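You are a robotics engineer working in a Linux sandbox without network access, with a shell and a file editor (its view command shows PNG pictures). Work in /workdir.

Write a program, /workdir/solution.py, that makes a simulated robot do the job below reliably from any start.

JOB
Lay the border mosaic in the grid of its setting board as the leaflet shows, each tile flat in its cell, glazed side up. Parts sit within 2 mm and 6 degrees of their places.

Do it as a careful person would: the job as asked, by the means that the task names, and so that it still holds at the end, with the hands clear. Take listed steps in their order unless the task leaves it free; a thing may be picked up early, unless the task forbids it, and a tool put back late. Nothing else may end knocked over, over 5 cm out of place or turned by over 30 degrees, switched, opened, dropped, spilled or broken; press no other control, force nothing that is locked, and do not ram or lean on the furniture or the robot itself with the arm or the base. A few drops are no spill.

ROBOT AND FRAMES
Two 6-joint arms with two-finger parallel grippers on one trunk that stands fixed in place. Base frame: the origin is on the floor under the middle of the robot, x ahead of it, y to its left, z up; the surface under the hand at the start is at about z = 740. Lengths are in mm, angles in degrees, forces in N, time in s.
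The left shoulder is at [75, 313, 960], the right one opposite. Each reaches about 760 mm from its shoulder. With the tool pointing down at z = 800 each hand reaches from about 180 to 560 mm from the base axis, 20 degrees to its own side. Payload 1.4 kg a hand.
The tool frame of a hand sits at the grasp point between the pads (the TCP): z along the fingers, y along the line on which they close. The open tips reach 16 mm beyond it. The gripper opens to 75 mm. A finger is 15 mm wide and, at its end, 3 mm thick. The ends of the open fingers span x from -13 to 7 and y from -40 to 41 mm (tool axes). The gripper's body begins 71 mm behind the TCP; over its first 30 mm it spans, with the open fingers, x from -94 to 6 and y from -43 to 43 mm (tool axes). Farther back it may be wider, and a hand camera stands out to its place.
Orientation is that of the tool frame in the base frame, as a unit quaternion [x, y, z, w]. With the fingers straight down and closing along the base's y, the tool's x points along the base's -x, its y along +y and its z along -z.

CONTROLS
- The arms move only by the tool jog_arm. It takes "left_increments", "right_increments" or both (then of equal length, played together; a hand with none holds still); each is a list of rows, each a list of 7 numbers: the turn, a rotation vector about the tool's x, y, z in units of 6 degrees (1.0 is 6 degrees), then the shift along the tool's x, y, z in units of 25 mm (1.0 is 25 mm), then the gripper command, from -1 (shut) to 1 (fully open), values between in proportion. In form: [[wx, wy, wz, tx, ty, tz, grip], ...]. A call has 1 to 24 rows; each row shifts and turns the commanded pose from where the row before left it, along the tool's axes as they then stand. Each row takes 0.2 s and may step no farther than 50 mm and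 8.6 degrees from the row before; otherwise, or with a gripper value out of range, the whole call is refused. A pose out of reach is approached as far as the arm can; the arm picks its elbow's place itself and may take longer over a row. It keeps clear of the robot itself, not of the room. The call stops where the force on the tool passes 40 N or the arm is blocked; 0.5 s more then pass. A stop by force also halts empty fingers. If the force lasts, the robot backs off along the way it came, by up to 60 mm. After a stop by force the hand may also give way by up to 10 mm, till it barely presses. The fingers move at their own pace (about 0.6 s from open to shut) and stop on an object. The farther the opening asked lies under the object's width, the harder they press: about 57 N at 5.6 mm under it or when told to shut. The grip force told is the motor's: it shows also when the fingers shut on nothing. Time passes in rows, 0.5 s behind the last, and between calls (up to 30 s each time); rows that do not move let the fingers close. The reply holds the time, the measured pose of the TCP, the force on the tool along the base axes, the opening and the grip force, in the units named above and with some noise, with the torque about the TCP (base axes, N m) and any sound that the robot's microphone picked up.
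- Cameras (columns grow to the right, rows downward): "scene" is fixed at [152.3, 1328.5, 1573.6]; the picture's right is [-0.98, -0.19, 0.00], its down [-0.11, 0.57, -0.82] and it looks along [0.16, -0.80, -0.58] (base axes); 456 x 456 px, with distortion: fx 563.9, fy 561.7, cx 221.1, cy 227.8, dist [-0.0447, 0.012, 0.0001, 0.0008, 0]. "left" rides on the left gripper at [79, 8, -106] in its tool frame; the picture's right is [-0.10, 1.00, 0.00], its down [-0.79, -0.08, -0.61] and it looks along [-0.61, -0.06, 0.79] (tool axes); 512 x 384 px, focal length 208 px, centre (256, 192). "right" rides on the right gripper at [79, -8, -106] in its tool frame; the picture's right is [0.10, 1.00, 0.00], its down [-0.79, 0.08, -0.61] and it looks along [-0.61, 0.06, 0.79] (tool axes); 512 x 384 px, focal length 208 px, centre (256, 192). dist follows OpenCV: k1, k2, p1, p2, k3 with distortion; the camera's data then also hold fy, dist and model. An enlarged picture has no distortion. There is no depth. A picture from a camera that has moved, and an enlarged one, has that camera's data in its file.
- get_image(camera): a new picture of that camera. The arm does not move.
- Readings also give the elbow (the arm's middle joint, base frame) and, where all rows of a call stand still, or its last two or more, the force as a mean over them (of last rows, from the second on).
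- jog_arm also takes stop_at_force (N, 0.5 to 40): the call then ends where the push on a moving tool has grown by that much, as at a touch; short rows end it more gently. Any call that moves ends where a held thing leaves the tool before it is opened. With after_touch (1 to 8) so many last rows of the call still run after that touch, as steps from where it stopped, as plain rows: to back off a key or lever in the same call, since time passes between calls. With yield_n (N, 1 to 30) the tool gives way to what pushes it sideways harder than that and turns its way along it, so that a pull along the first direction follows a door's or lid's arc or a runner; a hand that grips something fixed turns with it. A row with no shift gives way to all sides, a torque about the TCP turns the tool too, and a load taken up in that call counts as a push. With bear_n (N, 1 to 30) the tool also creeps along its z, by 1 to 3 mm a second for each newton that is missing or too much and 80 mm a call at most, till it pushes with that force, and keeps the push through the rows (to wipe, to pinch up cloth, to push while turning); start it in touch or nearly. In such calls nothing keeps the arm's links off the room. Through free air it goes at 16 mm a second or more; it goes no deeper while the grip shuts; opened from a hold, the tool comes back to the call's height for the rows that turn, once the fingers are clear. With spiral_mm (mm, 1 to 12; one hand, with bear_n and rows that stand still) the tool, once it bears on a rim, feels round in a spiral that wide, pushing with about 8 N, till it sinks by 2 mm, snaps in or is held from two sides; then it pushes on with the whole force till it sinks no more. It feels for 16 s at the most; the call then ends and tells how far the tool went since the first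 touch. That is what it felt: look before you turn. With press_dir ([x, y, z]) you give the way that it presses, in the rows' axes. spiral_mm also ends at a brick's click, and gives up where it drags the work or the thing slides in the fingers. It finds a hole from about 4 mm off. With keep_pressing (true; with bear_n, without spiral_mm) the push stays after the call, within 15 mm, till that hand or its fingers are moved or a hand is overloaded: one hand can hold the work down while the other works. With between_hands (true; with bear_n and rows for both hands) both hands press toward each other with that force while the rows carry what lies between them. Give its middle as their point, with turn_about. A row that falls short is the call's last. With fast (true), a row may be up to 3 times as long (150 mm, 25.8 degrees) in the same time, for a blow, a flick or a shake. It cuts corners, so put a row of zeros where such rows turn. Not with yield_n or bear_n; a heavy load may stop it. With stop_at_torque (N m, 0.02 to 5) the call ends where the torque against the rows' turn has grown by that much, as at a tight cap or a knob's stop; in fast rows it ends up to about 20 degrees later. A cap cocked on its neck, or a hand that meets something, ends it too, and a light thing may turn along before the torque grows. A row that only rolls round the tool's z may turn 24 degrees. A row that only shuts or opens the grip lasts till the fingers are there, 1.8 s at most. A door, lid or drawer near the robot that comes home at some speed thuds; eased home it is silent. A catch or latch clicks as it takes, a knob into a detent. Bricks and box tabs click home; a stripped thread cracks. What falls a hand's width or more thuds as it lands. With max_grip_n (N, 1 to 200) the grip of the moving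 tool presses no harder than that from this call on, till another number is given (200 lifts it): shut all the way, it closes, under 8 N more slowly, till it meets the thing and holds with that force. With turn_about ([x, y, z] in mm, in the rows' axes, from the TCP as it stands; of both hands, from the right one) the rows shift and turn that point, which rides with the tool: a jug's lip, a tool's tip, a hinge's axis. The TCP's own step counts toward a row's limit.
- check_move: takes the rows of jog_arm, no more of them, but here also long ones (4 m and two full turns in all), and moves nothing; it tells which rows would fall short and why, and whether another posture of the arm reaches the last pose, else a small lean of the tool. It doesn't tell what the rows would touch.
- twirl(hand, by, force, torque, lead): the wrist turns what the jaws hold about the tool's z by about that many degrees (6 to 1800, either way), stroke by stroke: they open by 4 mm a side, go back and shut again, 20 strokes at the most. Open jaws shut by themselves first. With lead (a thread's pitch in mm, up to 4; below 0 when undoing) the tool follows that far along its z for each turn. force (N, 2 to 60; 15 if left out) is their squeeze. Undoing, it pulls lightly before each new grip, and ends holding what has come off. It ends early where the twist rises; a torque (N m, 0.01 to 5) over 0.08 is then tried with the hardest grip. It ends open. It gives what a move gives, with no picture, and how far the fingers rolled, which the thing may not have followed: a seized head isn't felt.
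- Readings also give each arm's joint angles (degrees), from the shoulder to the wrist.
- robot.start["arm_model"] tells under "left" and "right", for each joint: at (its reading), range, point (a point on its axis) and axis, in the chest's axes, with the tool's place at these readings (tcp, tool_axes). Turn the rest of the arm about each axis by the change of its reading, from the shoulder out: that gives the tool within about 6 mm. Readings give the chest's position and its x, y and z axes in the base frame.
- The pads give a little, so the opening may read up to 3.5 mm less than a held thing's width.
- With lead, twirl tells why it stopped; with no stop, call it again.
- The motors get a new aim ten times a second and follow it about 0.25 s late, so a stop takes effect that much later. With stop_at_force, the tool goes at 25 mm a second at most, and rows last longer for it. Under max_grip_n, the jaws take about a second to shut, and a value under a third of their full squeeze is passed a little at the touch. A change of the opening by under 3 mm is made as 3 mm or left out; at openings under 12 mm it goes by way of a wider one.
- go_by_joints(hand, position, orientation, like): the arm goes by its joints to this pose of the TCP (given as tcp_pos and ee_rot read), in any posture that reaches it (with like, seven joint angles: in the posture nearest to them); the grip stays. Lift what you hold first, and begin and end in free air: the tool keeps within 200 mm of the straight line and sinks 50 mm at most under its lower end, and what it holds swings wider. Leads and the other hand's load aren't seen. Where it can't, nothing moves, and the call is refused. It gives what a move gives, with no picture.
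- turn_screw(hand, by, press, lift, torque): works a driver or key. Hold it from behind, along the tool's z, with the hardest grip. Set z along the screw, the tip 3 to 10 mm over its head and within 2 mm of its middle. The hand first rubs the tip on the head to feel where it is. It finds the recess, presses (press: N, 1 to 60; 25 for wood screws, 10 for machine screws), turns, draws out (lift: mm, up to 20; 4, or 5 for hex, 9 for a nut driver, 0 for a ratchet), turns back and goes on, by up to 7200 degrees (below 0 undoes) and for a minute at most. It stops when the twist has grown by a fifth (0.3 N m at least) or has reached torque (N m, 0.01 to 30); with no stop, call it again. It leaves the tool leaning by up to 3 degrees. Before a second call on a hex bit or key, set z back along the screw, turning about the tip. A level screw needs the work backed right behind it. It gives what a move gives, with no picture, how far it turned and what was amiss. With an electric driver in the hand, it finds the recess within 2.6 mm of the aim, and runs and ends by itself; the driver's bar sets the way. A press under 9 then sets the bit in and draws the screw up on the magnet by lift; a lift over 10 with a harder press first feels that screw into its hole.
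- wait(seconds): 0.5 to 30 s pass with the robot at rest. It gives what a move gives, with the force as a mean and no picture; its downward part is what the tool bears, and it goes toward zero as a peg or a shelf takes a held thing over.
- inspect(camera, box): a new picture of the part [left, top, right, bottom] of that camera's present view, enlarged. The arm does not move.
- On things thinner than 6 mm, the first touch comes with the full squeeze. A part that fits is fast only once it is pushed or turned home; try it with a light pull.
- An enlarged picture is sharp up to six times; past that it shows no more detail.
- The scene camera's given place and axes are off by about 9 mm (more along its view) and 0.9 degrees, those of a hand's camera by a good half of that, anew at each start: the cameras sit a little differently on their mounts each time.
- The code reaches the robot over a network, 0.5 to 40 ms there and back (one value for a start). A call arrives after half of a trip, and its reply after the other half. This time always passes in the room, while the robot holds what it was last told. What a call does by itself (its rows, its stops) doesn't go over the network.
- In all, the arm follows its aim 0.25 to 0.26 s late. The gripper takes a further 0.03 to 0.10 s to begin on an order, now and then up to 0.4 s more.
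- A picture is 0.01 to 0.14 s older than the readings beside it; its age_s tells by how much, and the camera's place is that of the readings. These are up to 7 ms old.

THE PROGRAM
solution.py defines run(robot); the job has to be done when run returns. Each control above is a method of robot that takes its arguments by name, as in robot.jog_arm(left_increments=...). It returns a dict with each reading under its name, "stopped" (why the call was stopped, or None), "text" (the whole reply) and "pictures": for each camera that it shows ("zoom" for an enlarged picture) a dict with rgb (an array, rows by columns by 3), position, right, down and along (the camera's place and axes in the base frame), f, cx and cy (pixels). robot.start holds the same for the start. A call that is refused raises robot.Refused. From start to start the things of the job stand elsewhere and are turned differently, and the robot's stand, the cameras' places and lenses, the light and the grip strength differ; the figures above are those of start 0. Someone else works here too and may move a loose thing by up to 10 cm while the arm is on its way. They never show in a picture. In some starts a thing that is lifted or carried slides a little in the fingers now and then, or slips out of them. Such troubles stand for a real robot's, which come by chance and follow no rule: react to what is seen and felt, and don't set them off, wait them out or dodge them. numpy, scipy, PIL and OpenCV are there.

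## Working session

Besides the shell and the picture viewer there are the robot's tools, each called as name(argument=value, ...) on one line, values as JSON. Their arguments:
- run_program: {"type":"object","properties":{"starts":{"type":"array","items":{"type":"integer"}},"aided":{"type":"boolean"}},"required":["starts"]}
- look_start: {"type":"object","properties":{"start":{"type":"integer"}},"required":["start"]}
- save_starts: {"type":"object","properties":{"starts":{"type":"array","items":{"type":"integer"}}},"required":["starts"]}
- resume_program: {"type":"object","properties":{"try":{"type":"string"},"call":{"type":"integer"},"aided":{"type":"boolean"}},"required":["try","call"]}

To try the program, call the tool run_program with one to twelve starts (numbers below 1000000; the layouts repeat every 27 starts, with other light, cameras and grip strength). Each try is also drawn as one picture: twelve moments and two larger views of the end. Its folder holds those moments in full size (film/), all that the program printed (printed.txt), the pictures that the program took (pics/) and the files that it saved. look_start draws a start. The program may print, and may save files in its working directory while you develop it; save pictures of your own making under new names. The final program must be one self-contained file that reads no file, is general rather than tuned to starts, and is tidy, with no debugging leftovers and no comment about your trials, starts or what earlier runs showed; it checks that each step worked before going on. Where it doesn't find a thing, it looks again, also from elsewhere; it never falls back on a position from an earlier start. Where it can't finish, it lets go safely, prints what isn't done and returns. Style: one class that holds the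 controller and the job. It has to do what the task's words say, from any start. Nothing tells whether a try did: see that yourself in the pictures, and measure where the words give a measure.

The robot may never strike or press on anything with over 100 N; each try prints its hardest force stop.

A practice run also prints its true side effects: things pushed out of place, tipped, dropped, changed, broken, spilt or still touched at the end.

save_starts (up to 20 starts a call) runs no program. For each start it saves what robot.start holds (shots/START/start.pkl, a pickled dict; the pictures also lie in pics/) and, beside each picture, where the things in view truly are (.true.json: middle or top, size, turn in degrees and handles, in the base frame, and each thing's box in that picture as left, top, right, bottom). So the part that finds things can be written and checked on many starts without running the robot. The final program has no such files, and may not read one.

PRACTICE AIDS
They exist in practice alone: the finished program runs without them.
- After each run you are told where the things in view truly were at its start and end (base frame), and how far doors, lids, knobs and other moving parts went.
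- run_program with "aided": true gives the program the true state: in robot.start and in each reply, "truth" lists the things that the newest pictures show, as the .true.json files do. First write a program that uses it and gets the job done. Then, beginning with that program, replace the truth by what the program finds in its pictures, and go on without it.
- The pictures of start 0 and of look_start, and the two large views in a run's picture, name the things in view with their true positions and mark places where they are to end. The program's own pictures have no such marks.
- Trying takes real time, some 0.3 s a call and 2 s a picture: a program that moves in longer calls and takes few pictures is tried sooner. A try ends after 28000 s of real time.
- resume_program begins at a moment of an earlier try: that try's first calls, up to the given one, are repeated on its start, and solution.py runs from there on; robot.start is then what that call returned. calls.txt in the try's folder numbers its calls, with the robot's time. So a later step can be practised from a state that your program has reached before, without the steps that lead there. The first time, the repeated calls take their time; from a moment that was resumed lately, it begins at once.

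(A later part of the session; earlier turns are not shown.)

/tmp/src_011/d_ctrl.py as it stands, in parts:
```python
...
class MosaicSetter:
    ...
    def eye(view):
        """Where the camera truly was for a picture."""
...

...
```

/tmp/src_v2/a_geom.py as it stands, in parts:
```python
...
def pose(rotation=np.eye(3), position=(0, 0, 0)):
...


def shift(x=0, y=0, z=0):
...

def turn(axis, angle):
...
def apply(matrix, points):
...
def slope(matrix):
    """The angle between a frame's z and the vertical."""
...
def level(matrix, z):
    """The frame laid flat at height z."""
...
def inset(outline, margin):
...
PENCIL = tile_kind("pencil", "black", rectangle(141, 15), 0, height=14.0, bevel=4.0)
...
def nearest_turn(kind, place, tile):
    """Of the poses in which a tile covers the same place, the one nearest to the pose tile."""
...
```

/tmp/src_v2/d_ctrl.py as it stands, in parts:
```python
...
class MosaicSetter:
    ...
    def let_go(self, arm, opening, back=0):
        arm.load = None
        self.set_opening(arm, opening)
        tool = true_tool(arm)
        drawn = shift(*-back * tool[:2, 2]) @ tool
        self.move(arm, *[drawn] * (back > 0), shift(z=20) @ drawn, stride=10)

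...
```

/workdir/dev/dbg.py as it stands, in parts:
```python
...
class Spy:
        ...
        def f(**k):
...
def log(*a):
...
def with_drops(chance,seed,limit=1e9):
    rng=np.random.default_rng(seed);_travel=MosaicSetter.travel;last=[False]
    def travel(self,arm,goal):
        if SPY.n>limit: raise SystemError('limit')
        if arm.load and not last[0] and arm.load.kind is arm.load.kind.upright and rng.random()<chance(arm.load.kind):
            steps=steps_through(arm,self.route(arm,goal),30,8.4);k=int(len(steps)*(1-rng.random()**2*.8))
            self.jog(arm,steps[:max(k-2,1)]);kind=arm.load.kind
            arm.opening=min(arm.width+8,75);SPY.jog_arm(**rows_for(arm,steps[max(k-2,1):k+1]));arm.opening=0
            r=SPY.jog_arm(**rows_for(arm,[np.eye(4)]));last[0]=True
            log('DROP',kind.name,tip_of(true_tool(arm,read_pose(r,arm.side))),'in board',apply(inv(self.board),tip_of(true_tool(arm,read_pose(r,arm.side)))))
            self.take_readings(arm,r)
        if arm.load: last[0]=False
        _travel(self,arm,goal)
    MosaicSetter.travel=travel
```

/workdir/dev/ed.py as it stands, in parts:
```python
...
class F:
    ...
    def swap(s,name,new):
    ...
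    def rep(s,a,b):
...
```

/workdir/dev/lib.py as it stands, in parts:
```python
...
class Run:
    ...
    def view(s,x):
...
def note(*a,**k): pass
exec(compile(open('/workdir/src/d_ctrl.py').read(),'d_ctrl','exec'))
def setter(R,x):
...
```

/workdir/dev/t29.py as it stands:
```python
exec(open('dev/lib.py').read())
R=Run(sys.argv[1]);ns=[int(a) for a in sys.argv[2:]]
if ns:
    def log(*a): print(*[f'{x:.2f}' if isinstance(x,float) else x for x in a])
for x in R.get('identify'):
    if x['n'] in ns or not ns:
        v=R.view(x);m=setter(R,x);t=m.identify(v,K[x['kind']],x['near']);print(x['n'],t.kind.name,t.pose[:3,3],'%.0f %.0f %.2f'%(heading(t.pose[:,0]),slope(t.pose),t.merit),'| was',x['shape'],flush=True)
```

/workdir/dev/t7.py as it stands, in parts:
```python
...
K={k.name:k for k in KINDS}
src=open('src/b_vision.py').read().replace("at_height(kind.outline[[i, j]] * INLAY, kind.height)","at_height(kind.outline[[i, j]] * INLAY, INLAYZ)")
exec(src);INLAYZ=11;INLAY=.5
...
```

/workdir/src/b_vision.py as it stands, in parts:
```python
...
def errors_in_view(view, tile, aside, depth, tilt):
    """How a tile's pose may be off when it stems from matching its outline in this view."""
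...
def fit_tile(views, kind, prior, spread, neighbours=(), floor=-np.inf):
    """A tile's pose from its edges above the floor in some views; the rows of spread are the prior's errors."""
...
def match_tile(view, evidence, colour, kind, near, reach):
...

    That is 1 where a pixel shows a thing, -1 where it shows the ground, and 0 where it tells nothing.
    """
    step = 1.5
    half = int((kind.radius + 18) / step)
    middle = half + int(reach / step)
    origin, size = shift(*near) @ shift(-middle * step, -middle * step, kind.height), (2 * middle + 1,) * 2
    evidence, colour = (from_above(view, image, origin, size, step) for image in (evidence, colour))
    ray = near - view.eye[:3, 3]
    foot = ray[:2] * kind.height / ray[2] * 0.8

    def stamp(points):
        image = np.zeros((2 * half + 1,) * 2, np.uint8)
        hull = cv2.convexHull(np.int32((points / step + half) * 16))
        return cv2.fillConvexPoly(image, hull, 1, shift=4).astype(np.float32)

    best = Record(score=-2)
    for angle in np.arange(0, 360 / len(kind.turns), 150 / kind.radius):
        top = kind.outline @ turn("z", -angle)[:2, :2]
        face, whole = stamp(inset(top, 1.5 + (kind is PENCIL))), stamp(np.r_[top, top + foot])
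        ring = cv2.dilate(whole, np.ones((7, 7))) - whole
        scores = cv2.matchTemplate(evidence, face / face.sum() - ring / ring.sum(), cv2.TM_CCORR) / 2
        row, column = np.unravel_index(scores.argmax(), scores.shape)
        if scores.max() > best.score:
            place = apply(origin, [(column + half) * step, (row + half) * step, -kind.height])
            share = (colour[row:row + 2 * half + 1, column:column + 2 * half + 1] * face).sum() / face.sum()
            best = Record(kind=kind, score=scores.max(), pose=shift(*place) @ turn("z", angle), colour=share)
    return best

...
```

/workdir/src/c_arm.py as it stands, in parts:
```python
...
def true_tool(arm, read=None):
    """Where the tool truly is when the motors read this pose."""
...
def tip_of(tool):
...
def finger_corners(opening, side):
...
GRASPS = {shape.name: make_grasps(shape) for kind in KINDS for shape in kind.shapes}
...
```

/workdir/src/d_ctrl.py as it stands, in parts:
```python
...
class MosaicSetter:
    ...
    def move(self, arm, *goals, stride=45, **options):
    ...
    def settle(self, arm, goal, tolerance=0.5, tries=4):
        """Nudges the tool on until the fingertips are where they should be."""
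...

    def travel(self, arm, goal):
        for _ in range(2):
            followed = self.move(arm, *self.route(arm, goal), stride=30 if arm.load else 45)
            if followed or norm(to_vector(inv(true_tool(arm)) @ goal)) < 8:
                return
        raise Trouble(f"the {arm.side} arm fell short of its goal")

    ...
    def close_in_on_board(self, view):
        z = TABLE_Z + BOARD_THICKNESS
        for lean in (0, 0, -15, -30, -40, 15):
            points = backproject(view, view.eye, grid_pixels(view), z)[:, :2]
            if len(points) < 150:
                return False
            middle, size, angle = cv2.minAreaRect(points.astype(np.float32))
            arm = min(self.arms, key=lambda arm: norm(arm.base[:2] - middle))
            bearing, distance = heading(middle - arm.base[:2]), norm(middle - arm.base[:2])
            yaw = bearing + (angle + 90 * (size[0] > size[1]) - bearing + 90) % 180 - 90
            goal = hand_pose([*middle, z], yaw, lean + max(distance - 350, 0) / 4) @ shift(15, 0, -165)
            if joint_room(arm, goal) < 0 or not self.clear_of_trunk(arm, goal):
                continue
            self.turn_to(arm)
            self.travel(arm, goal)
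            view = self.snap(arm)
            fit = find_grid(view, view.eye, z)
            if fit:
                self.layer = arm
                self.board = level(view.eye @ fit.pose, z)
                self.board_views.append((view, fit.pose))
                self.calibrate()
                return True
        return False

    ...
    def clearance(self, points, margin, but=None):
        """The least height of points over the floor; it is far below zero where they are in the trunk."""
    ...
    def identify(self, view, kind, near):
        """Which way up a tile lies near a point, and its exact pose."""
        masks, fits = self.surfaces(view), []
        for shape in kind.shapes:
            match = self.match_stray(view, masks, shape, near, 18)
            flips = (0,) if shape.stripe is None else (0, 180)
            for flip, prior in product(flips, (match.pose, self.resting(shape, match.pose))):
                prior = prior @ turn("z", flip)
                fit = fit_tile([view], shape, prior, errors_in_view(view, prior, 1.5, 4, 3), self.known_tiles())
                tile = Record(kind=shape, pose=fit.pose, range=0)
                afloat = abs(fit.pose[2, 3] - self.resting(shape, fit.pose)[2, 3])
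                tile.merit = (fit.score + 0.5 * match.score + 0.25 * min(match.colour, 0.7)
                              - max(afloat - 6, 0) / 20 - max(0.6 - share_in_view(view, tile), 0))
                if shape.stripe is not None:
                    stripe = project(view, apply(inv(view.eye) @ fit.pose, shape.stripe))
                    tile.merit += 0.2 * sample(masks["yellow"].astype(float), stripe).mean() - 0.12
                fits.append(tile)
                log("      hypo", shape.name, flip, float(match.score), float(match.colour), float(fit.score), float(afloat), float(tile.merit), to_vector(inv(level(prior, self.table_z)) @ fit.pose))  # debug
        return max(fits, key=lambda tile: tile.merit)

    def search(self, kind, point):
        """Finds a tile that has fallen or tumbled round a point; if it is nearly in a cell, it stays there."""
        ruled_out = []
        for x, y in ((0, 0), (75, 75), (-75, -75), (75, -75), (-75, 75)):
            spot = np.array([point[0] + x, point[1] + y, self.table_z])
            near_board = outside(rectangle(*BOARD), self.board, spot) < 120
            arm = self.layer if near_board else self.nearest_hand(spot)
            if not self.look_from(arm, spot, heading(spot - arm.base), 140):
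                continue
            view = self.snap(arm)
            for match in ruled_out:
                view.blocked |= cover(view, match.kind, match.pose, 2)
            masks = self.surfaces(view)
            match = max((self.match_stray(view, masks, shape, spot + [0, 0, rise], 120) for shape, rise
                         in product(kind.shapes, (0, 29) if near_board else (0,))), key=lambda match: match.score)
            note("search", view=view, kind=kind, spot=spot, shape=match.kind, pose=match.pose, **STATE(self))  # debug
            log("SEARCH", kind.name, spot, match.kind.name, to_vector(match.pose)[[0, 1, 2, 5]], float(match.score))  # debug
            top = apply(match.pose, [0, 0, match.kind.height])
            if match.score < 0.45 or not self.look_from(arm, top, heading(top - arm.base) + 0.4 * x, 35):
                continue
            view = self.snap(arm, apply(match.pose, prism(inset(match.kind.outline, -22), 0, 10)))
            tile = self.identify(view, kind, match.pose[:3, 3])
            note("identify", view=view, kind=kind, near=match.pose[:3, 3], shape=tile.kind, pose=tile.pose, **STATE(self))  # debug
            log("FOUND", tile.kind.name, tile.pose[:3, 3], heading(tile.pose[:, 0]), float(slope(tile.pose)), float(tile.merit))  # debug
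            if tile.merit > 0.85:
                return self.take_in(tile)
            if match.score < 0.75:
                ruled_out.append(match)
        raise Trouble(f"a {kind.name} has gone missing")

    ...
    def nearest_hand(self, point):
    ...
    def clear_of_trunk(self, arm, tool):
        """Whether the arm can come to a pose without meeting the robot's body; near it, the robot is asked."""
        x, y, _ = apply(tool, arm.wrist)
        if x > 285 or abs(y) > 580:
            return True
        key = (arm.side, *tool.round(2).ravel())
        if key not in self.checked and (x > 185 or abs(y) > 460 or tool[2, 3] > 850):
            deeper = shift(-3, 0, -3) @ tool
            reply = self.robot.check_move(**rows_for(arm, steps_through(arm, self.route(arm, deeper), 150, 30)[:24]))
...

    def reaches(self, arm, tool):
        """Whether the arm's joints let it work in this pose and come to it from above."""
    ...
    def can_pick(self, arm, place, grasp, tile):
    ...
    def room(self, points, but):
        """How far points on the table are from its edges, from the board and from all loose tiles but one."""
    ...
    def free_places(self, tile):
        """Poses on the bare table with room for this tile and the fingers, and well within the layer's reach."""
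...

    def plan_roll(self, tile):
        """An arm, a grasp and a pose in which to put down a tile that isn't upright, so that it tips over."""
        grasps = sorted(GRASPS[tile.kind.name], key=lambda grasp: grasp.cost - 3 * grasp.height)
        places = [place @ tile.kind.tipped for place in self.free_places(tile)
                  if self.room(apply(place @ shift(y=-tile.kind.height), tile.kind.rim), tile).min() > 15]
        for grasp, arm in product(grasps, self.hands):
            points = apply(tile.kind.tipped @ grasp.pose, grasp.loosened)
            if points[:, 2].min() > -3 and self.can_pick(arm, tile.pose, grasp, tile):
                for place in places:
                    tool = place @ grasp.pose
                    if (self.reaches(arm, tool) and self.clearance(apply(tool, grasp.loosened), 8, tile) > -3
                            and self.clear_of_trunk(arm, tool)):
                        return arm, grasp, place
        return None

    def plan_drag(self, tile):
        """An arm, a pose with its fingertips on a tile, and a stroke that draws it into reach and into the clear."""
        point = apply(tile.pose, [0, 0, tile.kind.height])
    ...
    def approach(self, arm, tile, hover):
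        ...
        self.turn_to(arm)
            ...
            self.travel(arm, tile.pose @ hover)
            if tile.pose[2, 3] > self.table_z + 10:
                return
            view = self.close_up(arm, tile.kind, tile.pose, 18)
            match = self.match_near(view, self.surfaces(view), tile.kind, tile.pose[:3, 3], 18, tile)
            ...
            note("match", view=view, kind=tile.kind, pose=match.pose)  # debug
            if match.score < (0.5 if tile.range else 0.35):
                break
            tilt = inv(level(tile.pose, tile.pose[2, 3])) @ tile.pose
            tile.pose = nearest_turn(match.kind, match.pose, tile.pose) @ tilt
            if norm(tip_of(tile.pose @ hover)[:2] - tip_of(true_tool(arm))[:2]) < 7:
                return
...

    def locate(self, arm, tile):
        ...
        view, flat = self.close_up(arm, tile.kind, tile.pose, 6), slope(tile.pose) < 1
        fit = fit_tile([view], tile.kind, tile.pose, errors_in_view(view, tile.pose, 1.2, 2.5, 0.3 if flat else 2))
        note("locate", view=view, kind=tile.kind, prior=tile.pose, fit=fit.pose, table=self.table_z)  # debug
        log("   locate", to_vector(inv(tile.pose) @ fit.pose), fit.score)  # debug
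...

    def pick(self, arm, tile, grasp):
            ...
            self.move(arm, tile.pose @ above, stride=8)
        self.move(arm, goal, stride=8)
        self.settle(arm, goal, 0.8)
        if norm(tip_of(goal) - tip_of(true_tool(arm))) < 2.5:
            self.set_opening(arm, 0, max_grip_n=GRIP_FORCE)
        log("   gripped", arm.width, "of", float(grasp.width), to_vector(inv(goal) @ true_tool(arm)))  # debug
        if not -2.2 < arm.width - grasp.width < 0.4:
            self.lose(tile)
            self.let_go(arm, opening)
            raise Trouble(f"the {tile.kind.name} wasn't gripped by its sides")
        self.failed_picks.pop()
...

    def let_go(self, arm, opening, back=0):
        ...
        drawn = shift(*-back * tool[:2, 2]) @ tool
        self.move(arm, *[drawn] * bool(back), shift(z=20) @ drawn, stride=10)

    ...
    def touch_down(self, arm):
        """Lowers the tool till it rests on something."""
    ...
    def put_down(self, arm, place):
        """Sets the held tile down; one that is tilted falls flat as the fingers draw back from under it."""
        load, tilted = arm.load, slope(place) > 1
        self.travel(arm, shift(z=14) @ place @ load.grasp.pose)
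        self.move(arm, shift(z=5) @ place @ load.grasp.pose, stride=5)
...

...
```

View /workdir/pics/z1.png

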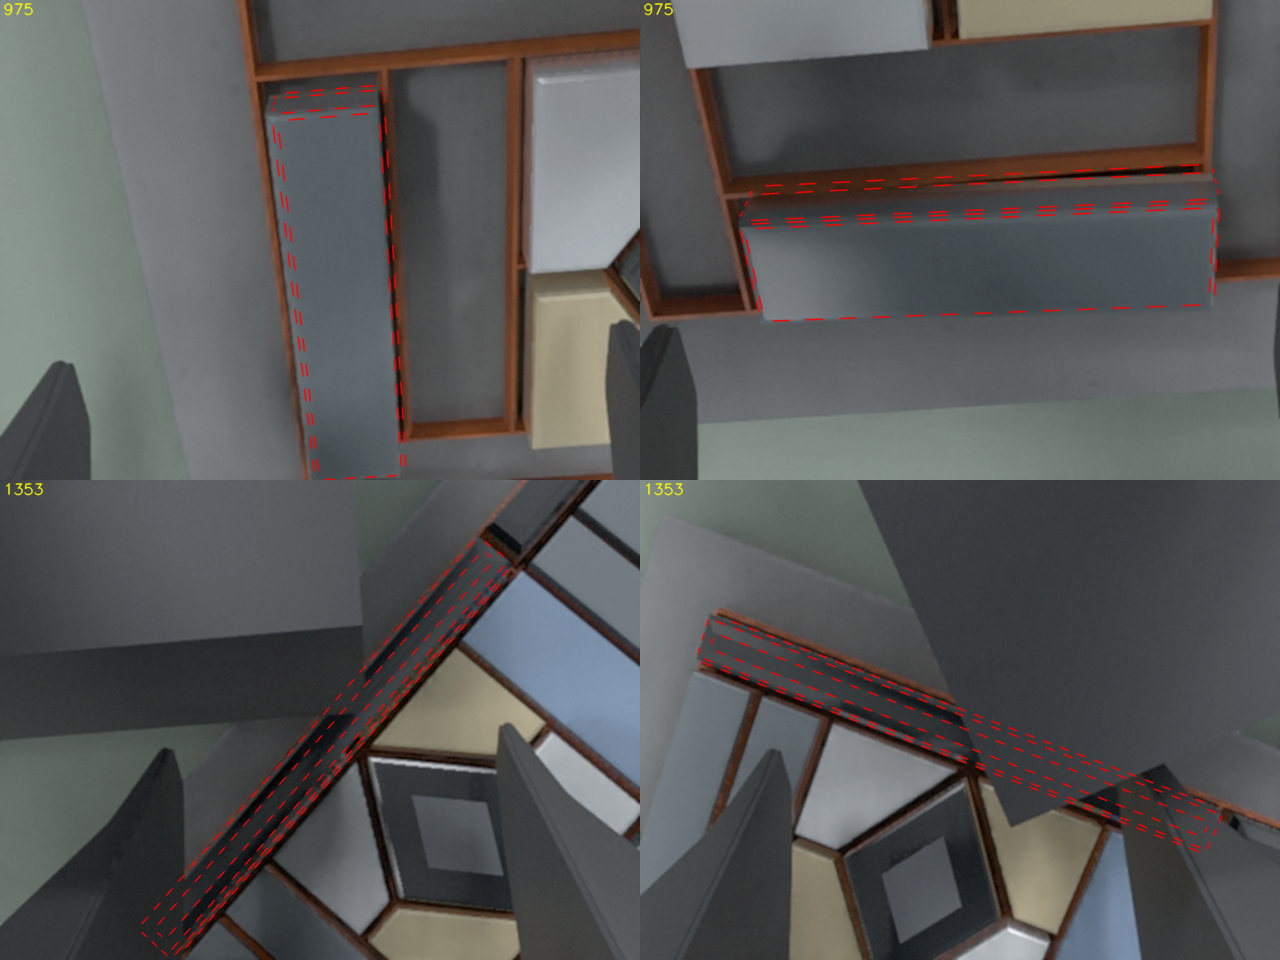

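View /workdir/pics/z.png

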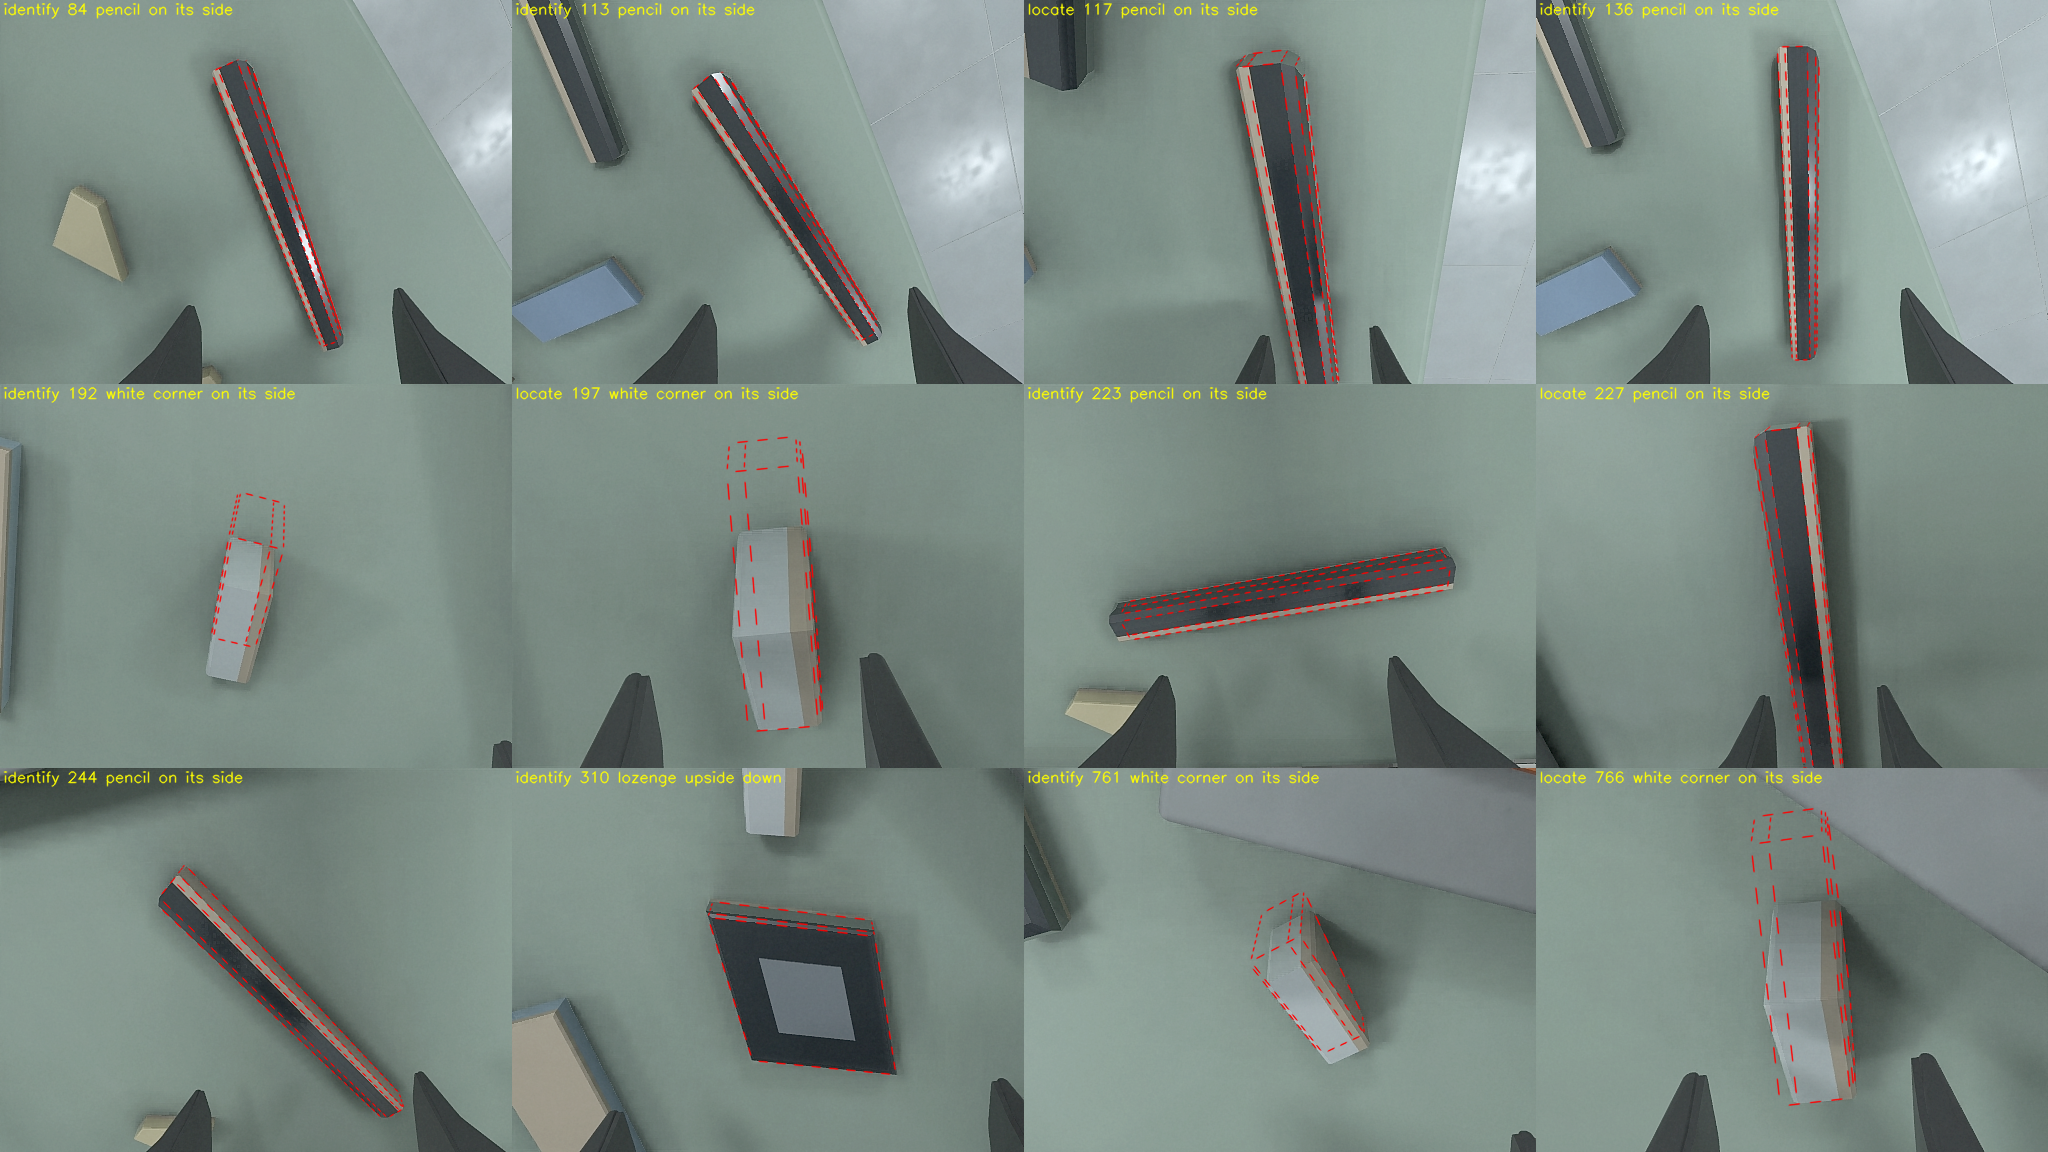

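```bash
cd /workdir && grep "hypo" runs/022_start0/log.txt | grep "^ 310" | cut -c1-150; grep "locate" runs/022_start0/log.txt | head -8; cat > /tmp/p.py <<'E'
exec(open('dev/ed.py').read())
with F('src/b_vision.py') as f:
    f.rep('''    ray = near - view.eye[:3, 3]
    foot = ray[:2] * kind.height / ray[2] * 0.8
''','''    eye = view.eye[:3, 3] - near
''')
    f.rep('''        top = kind.outline @ turn("z", -angle)[:2, :2]
        face, whole = stamp(inset(top, 1.5 + (kind is PENCIL))), stamp(np.r_[top, top + foot])
''','''        body = apply(turn("z", angle), kind.rings[1:] if kind.stripe is None else kind.rings).reshape(-1, 3)
        whole = stamp((eye + (body - eye) * (kind.height - eye[2]) / (body[:, 2:] - eye[2]))[:, :2])
        top = inset(kind.outline, 1.5 + (kind is PENCIL)) @ turn("z", -angle)[:2, :2]
        face = stamp(top) if kind.stripe is None else cv2.erode(whole, np.ones((3, 3)))
''')
with F('src/d_ctrl.py') as f:
    f.rep('''            if tile.pose[2, 3] > self.table_z + 10:
                return
''','''            if not tile.range:
                return
''')
    f.rep("if match.score < (0.5 if tile.range else 0.35):","if match.score < 0.5:")
    f.rep('''            tilt = inv(level(tile.pose, tile.pose[2, 3])) @ tile.pose
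            tile.pose = nearest_turn(match.kind, match.pose, tile.pose) @ tilt
''','''            tile.pose = nearest_turn(match.kind, match.pose, tile.pose)
''')
    f.rep('''        fit = fit_tile([view], tile.kind, tile.pose, errors_in_view(view, tile.pose, 1.2, 2.5, 0.3 if flat else 2))
''','''        spread = errors_in_view(view, tile.pose, 1.2 if tile.range else 2, 2.5, 0.3 if flat else 2)
        fit = fit_tile([view], tile.kind, tile.pose, spread)
''')
    f.rep('''        self.move(arm, goal, stride=8)
        self.settle(arm, goal, 0.8)
''','''        self.move(arm, goal, stride=8)
        if tile.kind.stripe is not None and tip_of(goal)[2] < self.table_z + 17:
            self.touch_down(arm)
            felt = apply(true_tool(arm), finger_corners(opening, 1)[0])[:, 2].min() - tile.pose[2, 3]
            log("   felt", float(felt))  # debug
            goal = shift(z=np.clip(felt + 0.5, -6, 6)) @ goal
            self.move(arm, shift(z=3) @ goal, stride=8)
        self.settle(arm, goal, 0.8)
''')
    f.rep("        load, tilted = arm.load, slope(place) > 1\n","        load, tilted = arm.load, bool(slope(place) > 1)\n")
    f.rep("*[drawn] * bool(back), shift","*[drawn] * (back > 0), shift")
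    f.swap('plan_roll','''
    def plan_roll(self, tile):
        """An arm, a grasp and a pose in which to put down a tile that isn't upright, so that it tips over."""
        grasps = sorted(GRASPS[tile.kind.name], key=lambda grasp: grasp.cost - 3 * grasp.height)
        places = [place for place in self.free_places(tile)
                  if self.room(apply(place @ shift(y=-tile.kind.height), tile.kind.rim), tile).min() > 15]
        for grasp, arm, angle in product(grasps, self.hands, tile.kind.turns):
            tipped = tile.kind.tipped @ turn("z", angle)
            lowest = apply(tipped @ grasp.pose, grasp.loosened)[:, 2].min()
            if lowest > -3 and self.can_pick(arm, tile.pose, grasp, tile):
                for place in places:
                    tool = place @ tipped @ grasp.pose
                    if (self.reaches(arm, tool) and self.clearance(apply(tool, grasp.loosened), 8, tile) > -3
                            and self.clear_of_trunk(arm, tool)):
                        return arm, grasp, place @ tipped
        return None
''')
    f.rep("errors_in_view(view, prior, 1.5, 4, 3), self","errors_in_view(view, prior, 1.5, 3, 3), self")
    f.rep("0.25 * min(match.colour, 0.7)","0.8 * min(match.colour, 0.45)")
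    f.rep("if tile.merit > 0.85:","if tile.merit > 1:")
    f.rep('''    def travel(self, arm, goal):''','''    def travel(self, arm, goal, tolerance=8):''')
    f.rep("@ goal)) < 8:","@ goal)) < tolerance:")
    f.rep('''                self.travel(arm, goal)
                return True
        return False

    # -------------------------------------------------------------------------------- strays''','''                self.travel(arm, goal, 50)
                return True
        return False

    # -------------------------------------------------------------------------------- strays''')
    f.rep("if x > 285 or","if x > 300 or")
    f.rep("arm = self.layer if near_board else self.nearest_hand(spot)","arm = self.layer if near_board or norm(spot - self.layer.base) < 540 else self.nearest_hand(spot)")
E
python3 /tmp/p.py; sed -i 's/def travel(self,arm,goal):/def travel(self,arm,goal,*a):/; s/_travel(self,arm,goal)$/_travel(self,arm,goal,*a)/' dev/dbg.py
(python3 dev/t29.py 022_start0 > /tmp/a & python3 dev/t29.py 021_start10 >/tmp/b; wait); cat /tmp/a; awk '{print}' /tmp/b | sort -t'|' -k1 | awk '{for(i=1;i<=NF;i++) if($i=="|") m=$(i-1); if(m>0.75) print}'
```

```text
 310  404.3       hypo lozenge 0 0.92 0.71 0.55 0.79 1.18 [-0.37 -1.26 -0.79 -0.43  0.12  0.18]
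 310  404.3       hypo lozenge 0 0.92 0.71 0.55 0.79 1.18 [-0.37 -1.26 -0.79 -0.43  0.12  0.18]
 310  404.3       hypo lozenge on its side 0 0.61 0.49 0.18 2.48 0.49 [-1.92  1.83 -2.48 -0.19  0.95 -1.29]
 310  404.3       hypo lozenge on its side 0 0.61 0.49 0.18 2.48 0.49 [-1.92  1.83 -2.48 -0.19  0.95 -1.29]
 310  404.3       hypo lozenge on its side 180 0.61 0.49 0.18 0.27 0.48 [-0.43 -1.76  0.27 -0.06 -0.1  -1.33]
 310  404.3       hypo lozenge on its side 180 0.61 0.49 0.18 0.27 0.48 [-0.43 -1.76  0.27 -0.06 -0.1  -1.33]
 310  404.3       hypo lozenge upside down 0 0.74 0.00 0.82 2.68 1.19 [-1.94 -0.47 -2.68 -0.32 -2.73  0.96]
 310  404.3       hypo lozenge upside down 0 0.74 0.00 0.82 2.68 1.19 [-1.94 -0.47 -2.68 -0.32 -2.73  0.96]
  69   77.9    locate [-0.46  0.59  1.04  0.11  0.04 -0.06] 0.66
  89  106.3    locate [ 1.91 -0.58  3.75 -0.07  0.02 -0.55] 0.49
  93  112.8    locate [-2.95 -0.1   0.61  0.01  0.12 -0.15] 0.56
 117  145.9    locate [ 2.36  0.24 -3.38  5.47 -1.17  0.61] 0.71
 140  177.8    locate [-4.5   0.78 -6.64  0.21 -0.05 -0.08] 0.54
 145  183.4    locate [-0.78  0.34  0.31 -0.26 -0.14 -2.41] 0.47
 168  217.5    locate [-0.74 -0.71  0.67  0.01 -0.31  2.47] 0.51
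 197  255.6    locate [ 1.04 -0.53 -1.8   0.03 -0.   -1.4 ] 0.20
84 pencil on its side [248.33 563.08 734.82] 68 4 1.52 | was pencil on its side
113 pencil on its side [220.09 694.36 734.61] 94 5 1.47 | was pencil on its side
136 pencil on its side [226.01 699.58 738.77] 62 1 1.53 | was pencil on its side
164 wide bar upside down [372.8  -34.84 736.7 ] 151 2 1.58 | was wide bar upside down
186 white corner on its side [388.45  17.56 739.26] 152 1 1.47 | was white corner on its side
192 white corner on its side [388.33  18.51 739.77] 152 0 1.40 | was white corner on its side
223 pencil on its side [540.79 276.62 731.91] 91 1 1.46 | was pencil on its side
244 pencil on its side [531.35 264.71 740.13] -150 2 1.48 | was pencil on its side
272 lozenge [494.73 -94.72 740.42] 93 1 1.32 | was lozenge
310 lozenge [384.72  29.6  738.05] 92 0 1.37 | was lozenge upside down
331 lozenge on its side [462.26  33.65 739.53] 145 1 1.18 | was lozenge on its side
367 lozenge [389.93  25.28 738.25] 84 0 1.44 | was lozenge
386 lozenge [404.1  242.96 764.78] 89 0 1.51 | was lozenge
455 lozenge [414.94 237.69 764.15] 123 1 1.41 | was lozenge
524 white corner [375.45 333.02 770.71] -95 1 1.53 | was white corner
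583 white corner [425.36 392.12 761.9 ] 141 12 1.64 | was white corner
658 white corner [531.69   7.32 739.01] -54 1 1.44 | was white corner
715 white corner [231.7  -24.32 749.19] 167 26 0.39 | was white corner
721 white corner on its side [343.72  62.2  738.52] 132 1 1.41 | was white corner on its side
749 white corner [246.25 -34.25 744.63] -16 0 0.43 | was white corner
755 white corner on its side [343.75  62.26 738.4 ] 132 1 1.42 | was white corner on its side
761 white corner on its side [343.41  59.37 734.85] 131 1 1.41 | was white corner on its side
772 white corner on its side [345.64  59.95 731.99] 131 1 1.45 | was white corner on its side
792 white corner on its side [318.6   38.36 732.32] 125 1 1.48 | was white corner on its side
804 white corner on its side [319.61  38.62 732.  ] 125 1 1.46 | was white corner on its side
816 white corner on its side [318.06  37.27 731.61] 125 1 1.45 | was white corner on its side
842 white corner [242.8  -34.93 749.18] -15 4 0.42 | was white corner
848 white corner on its side [316.92  39.65 734.78] 122 2 1.35 | was white corner on its side
854 white corner on its side [315.66  38.45 734.13] 125 1 1.41 | was white corner on its side
860 white corner upside down [370.1  -50.47 745.23] 114 3 1.00 | was white corner on its side
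866 white corner on its side [314.67  39.97 738.35] 124 1 1.48 | was white corner on its side
900 white corner on its side [313.75  43.47 748.01] 124 1 1.30 | was white corner on its side
906 white corner [368.29 194.63 769.22] -35 3 0.43 | was white corner upside down
915 white corner upside down [352.79 -37.14 747.87] 114 2 0.91 | was white corner on its side
926 white corner [364.39 333.15 769.04] -88 6 0.46 | was white corner upside down
933 white corner upside down [561.82 288.07 752.38] -18 1 0.47 | was white corner upside down
973 white corner on its side [318.42  36.11 727.78] 124 2 1.29 | was white corner on its side
979 white corner upside down [539.07 287.17 746.11] 172 6 0.78 | was white corner upside down
985 white corner on its side [552.67 283.39 753.42] -155 2 0.50 | was white corner on its side
1001 white corner on its side [316.27  36.95 731.54] 124 2 1.43 | was white corner on its side
1012 white corner on its side [315.43  41.07 739.07] 125 0 1.38 | was white corner on its side
1038 white corner on its side [324.35  43.24 732.79] 125 1 1.51 | was white corner on its side
1067 white corner on its side [324.47  43.18 732.22] 125 1 1.47 | was white corner on its side
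1078 white corner on its side [325.68  44.32 731.98] 125 1 1.47 | was white corner on its side
1101 white corner on its side [295.46  32.87 734.66] 86 1 1.38 | was white corner on its side
1107 white corner upside down [233.14 -29.14 747.38] 170 35 0.13 | was white corner on its side
1114 white corner on its side [295.37  29.94 730.  ] 86 2 1.23 | was white corner on its side
1120 white corner upside down [371.59 -48.76 748.52] 114 1 0.95 | was white corner on its side
1127 white corner on its side [293.63  31.43 734.44] 86 1 1.38 | was white corner on its side
1139 white corner on its side [293.96  32.07 735.6 ] 85 2 1.40 | was white corner on its side
1146 white corner [231.96 -36.76 749.36] -15 3 0.17 | was white corner
1153 white corner on its side [295.11  29.7  729.63] 85 2 1.21 | was white corner on its side
1163 white corner on its side [293.59  32.61 737.16] 87 1 1.36 | was white corner on its side
1169 white corner on its side [294.7   33.5  737.58] 86 1 1.52 | was white corner on its side
1176 white corner on its side [295.27  29.77 729.82] 86 2 1.24 | was white corner on its side
1186 white corner on its side [293.59  32.46 736.46] 86 1 1.35 | was white corner on its side
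1192 white corner on its side [295.29  33.41 735.14] 85 2 1.50 | was white corner
1199 white corner on its side [295.41  30.18 730.51] 85 2 1.24 | was white corner on its side
1205 white corner upside down [372.54 -50.54 743.77] 114 2 0.95 | was white corner upside down
1212 white corner on its side [294.04  29.58 732.29] 86 1 1.36 | was white corner on its side
1023 white corner [323.62 765.98 745.36] 74 4 0.83 | was white corner
1030 white corner [222.39 889.47 746.66] 74 2 0.78 | was white corner
1042 white corner [403.23 684.14 737.8 ] 77 2 0.89 | was white corner
1102 white corner [201.91 422.38 762.48] -46 7 1.38 | was white corner
1124 white corner [ 95.02 584.84 768.61] 133 4 0.82 | was white corner on its side
1164 white corner [191.29 479.89 769.86] 134 1 0.78 | was white corner
1215 white corner [202.53 423.57 761.3 ] -46 10 1.35 | was white corner
1261 white corner [ 58.95 459.73 738.8 ] -56 1 0.80 | was white corner
1275 white corner [201.09 423.06 762.74] -46 8 1.37 | was white corner upside down
168 lozenge [-63.96 901.34 743.01] 57 2 0.77 | was lozenge upside down
174 lozenge on its side [-64.78 882.75 736.45] 30 5 0.76 | was lozenge upside down
195 lozenge [-31.46 775.82 746.21] 163 3 1.35 | was lozenge
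388 white corner [620.64 349.37 731.74] 157 1 1.42 | was white corner
412 white corner [503.81 376.23 730.27] 152 2 1.38 | was white corner
435 white corner [506.43 410.9  730.39] 151 2 1.41 | was white corner
459 white corner [462.45 423.97 731.07] 148 1 1.43 | was white corner
484 white corner [417.08 436.36 732.31] 145 2 1.51 | was white corner
508 white corner [376.17 446.85 732.71] 142 1 1.41 | was white corner
781 white corner [202.07 421.67 761.21] -47 4 1.25 | was white corner
812 white corner [202.84 423.21 760.  ] -46 7 1.32 | was white corner on its side
875 white corner [202.28 423.43 761.64] -46 7 1.32 | was white corner
896 white corner [ 95.39 584.19 772.37] 134 1 0.83 | was white corner on its side
936 white corner [202.59 424.   760.55] -46 7 1.37 | was white corner
967 white corner [ 97.52 584.68 778.46] 134 1 0.88 | was white corner on its side
```

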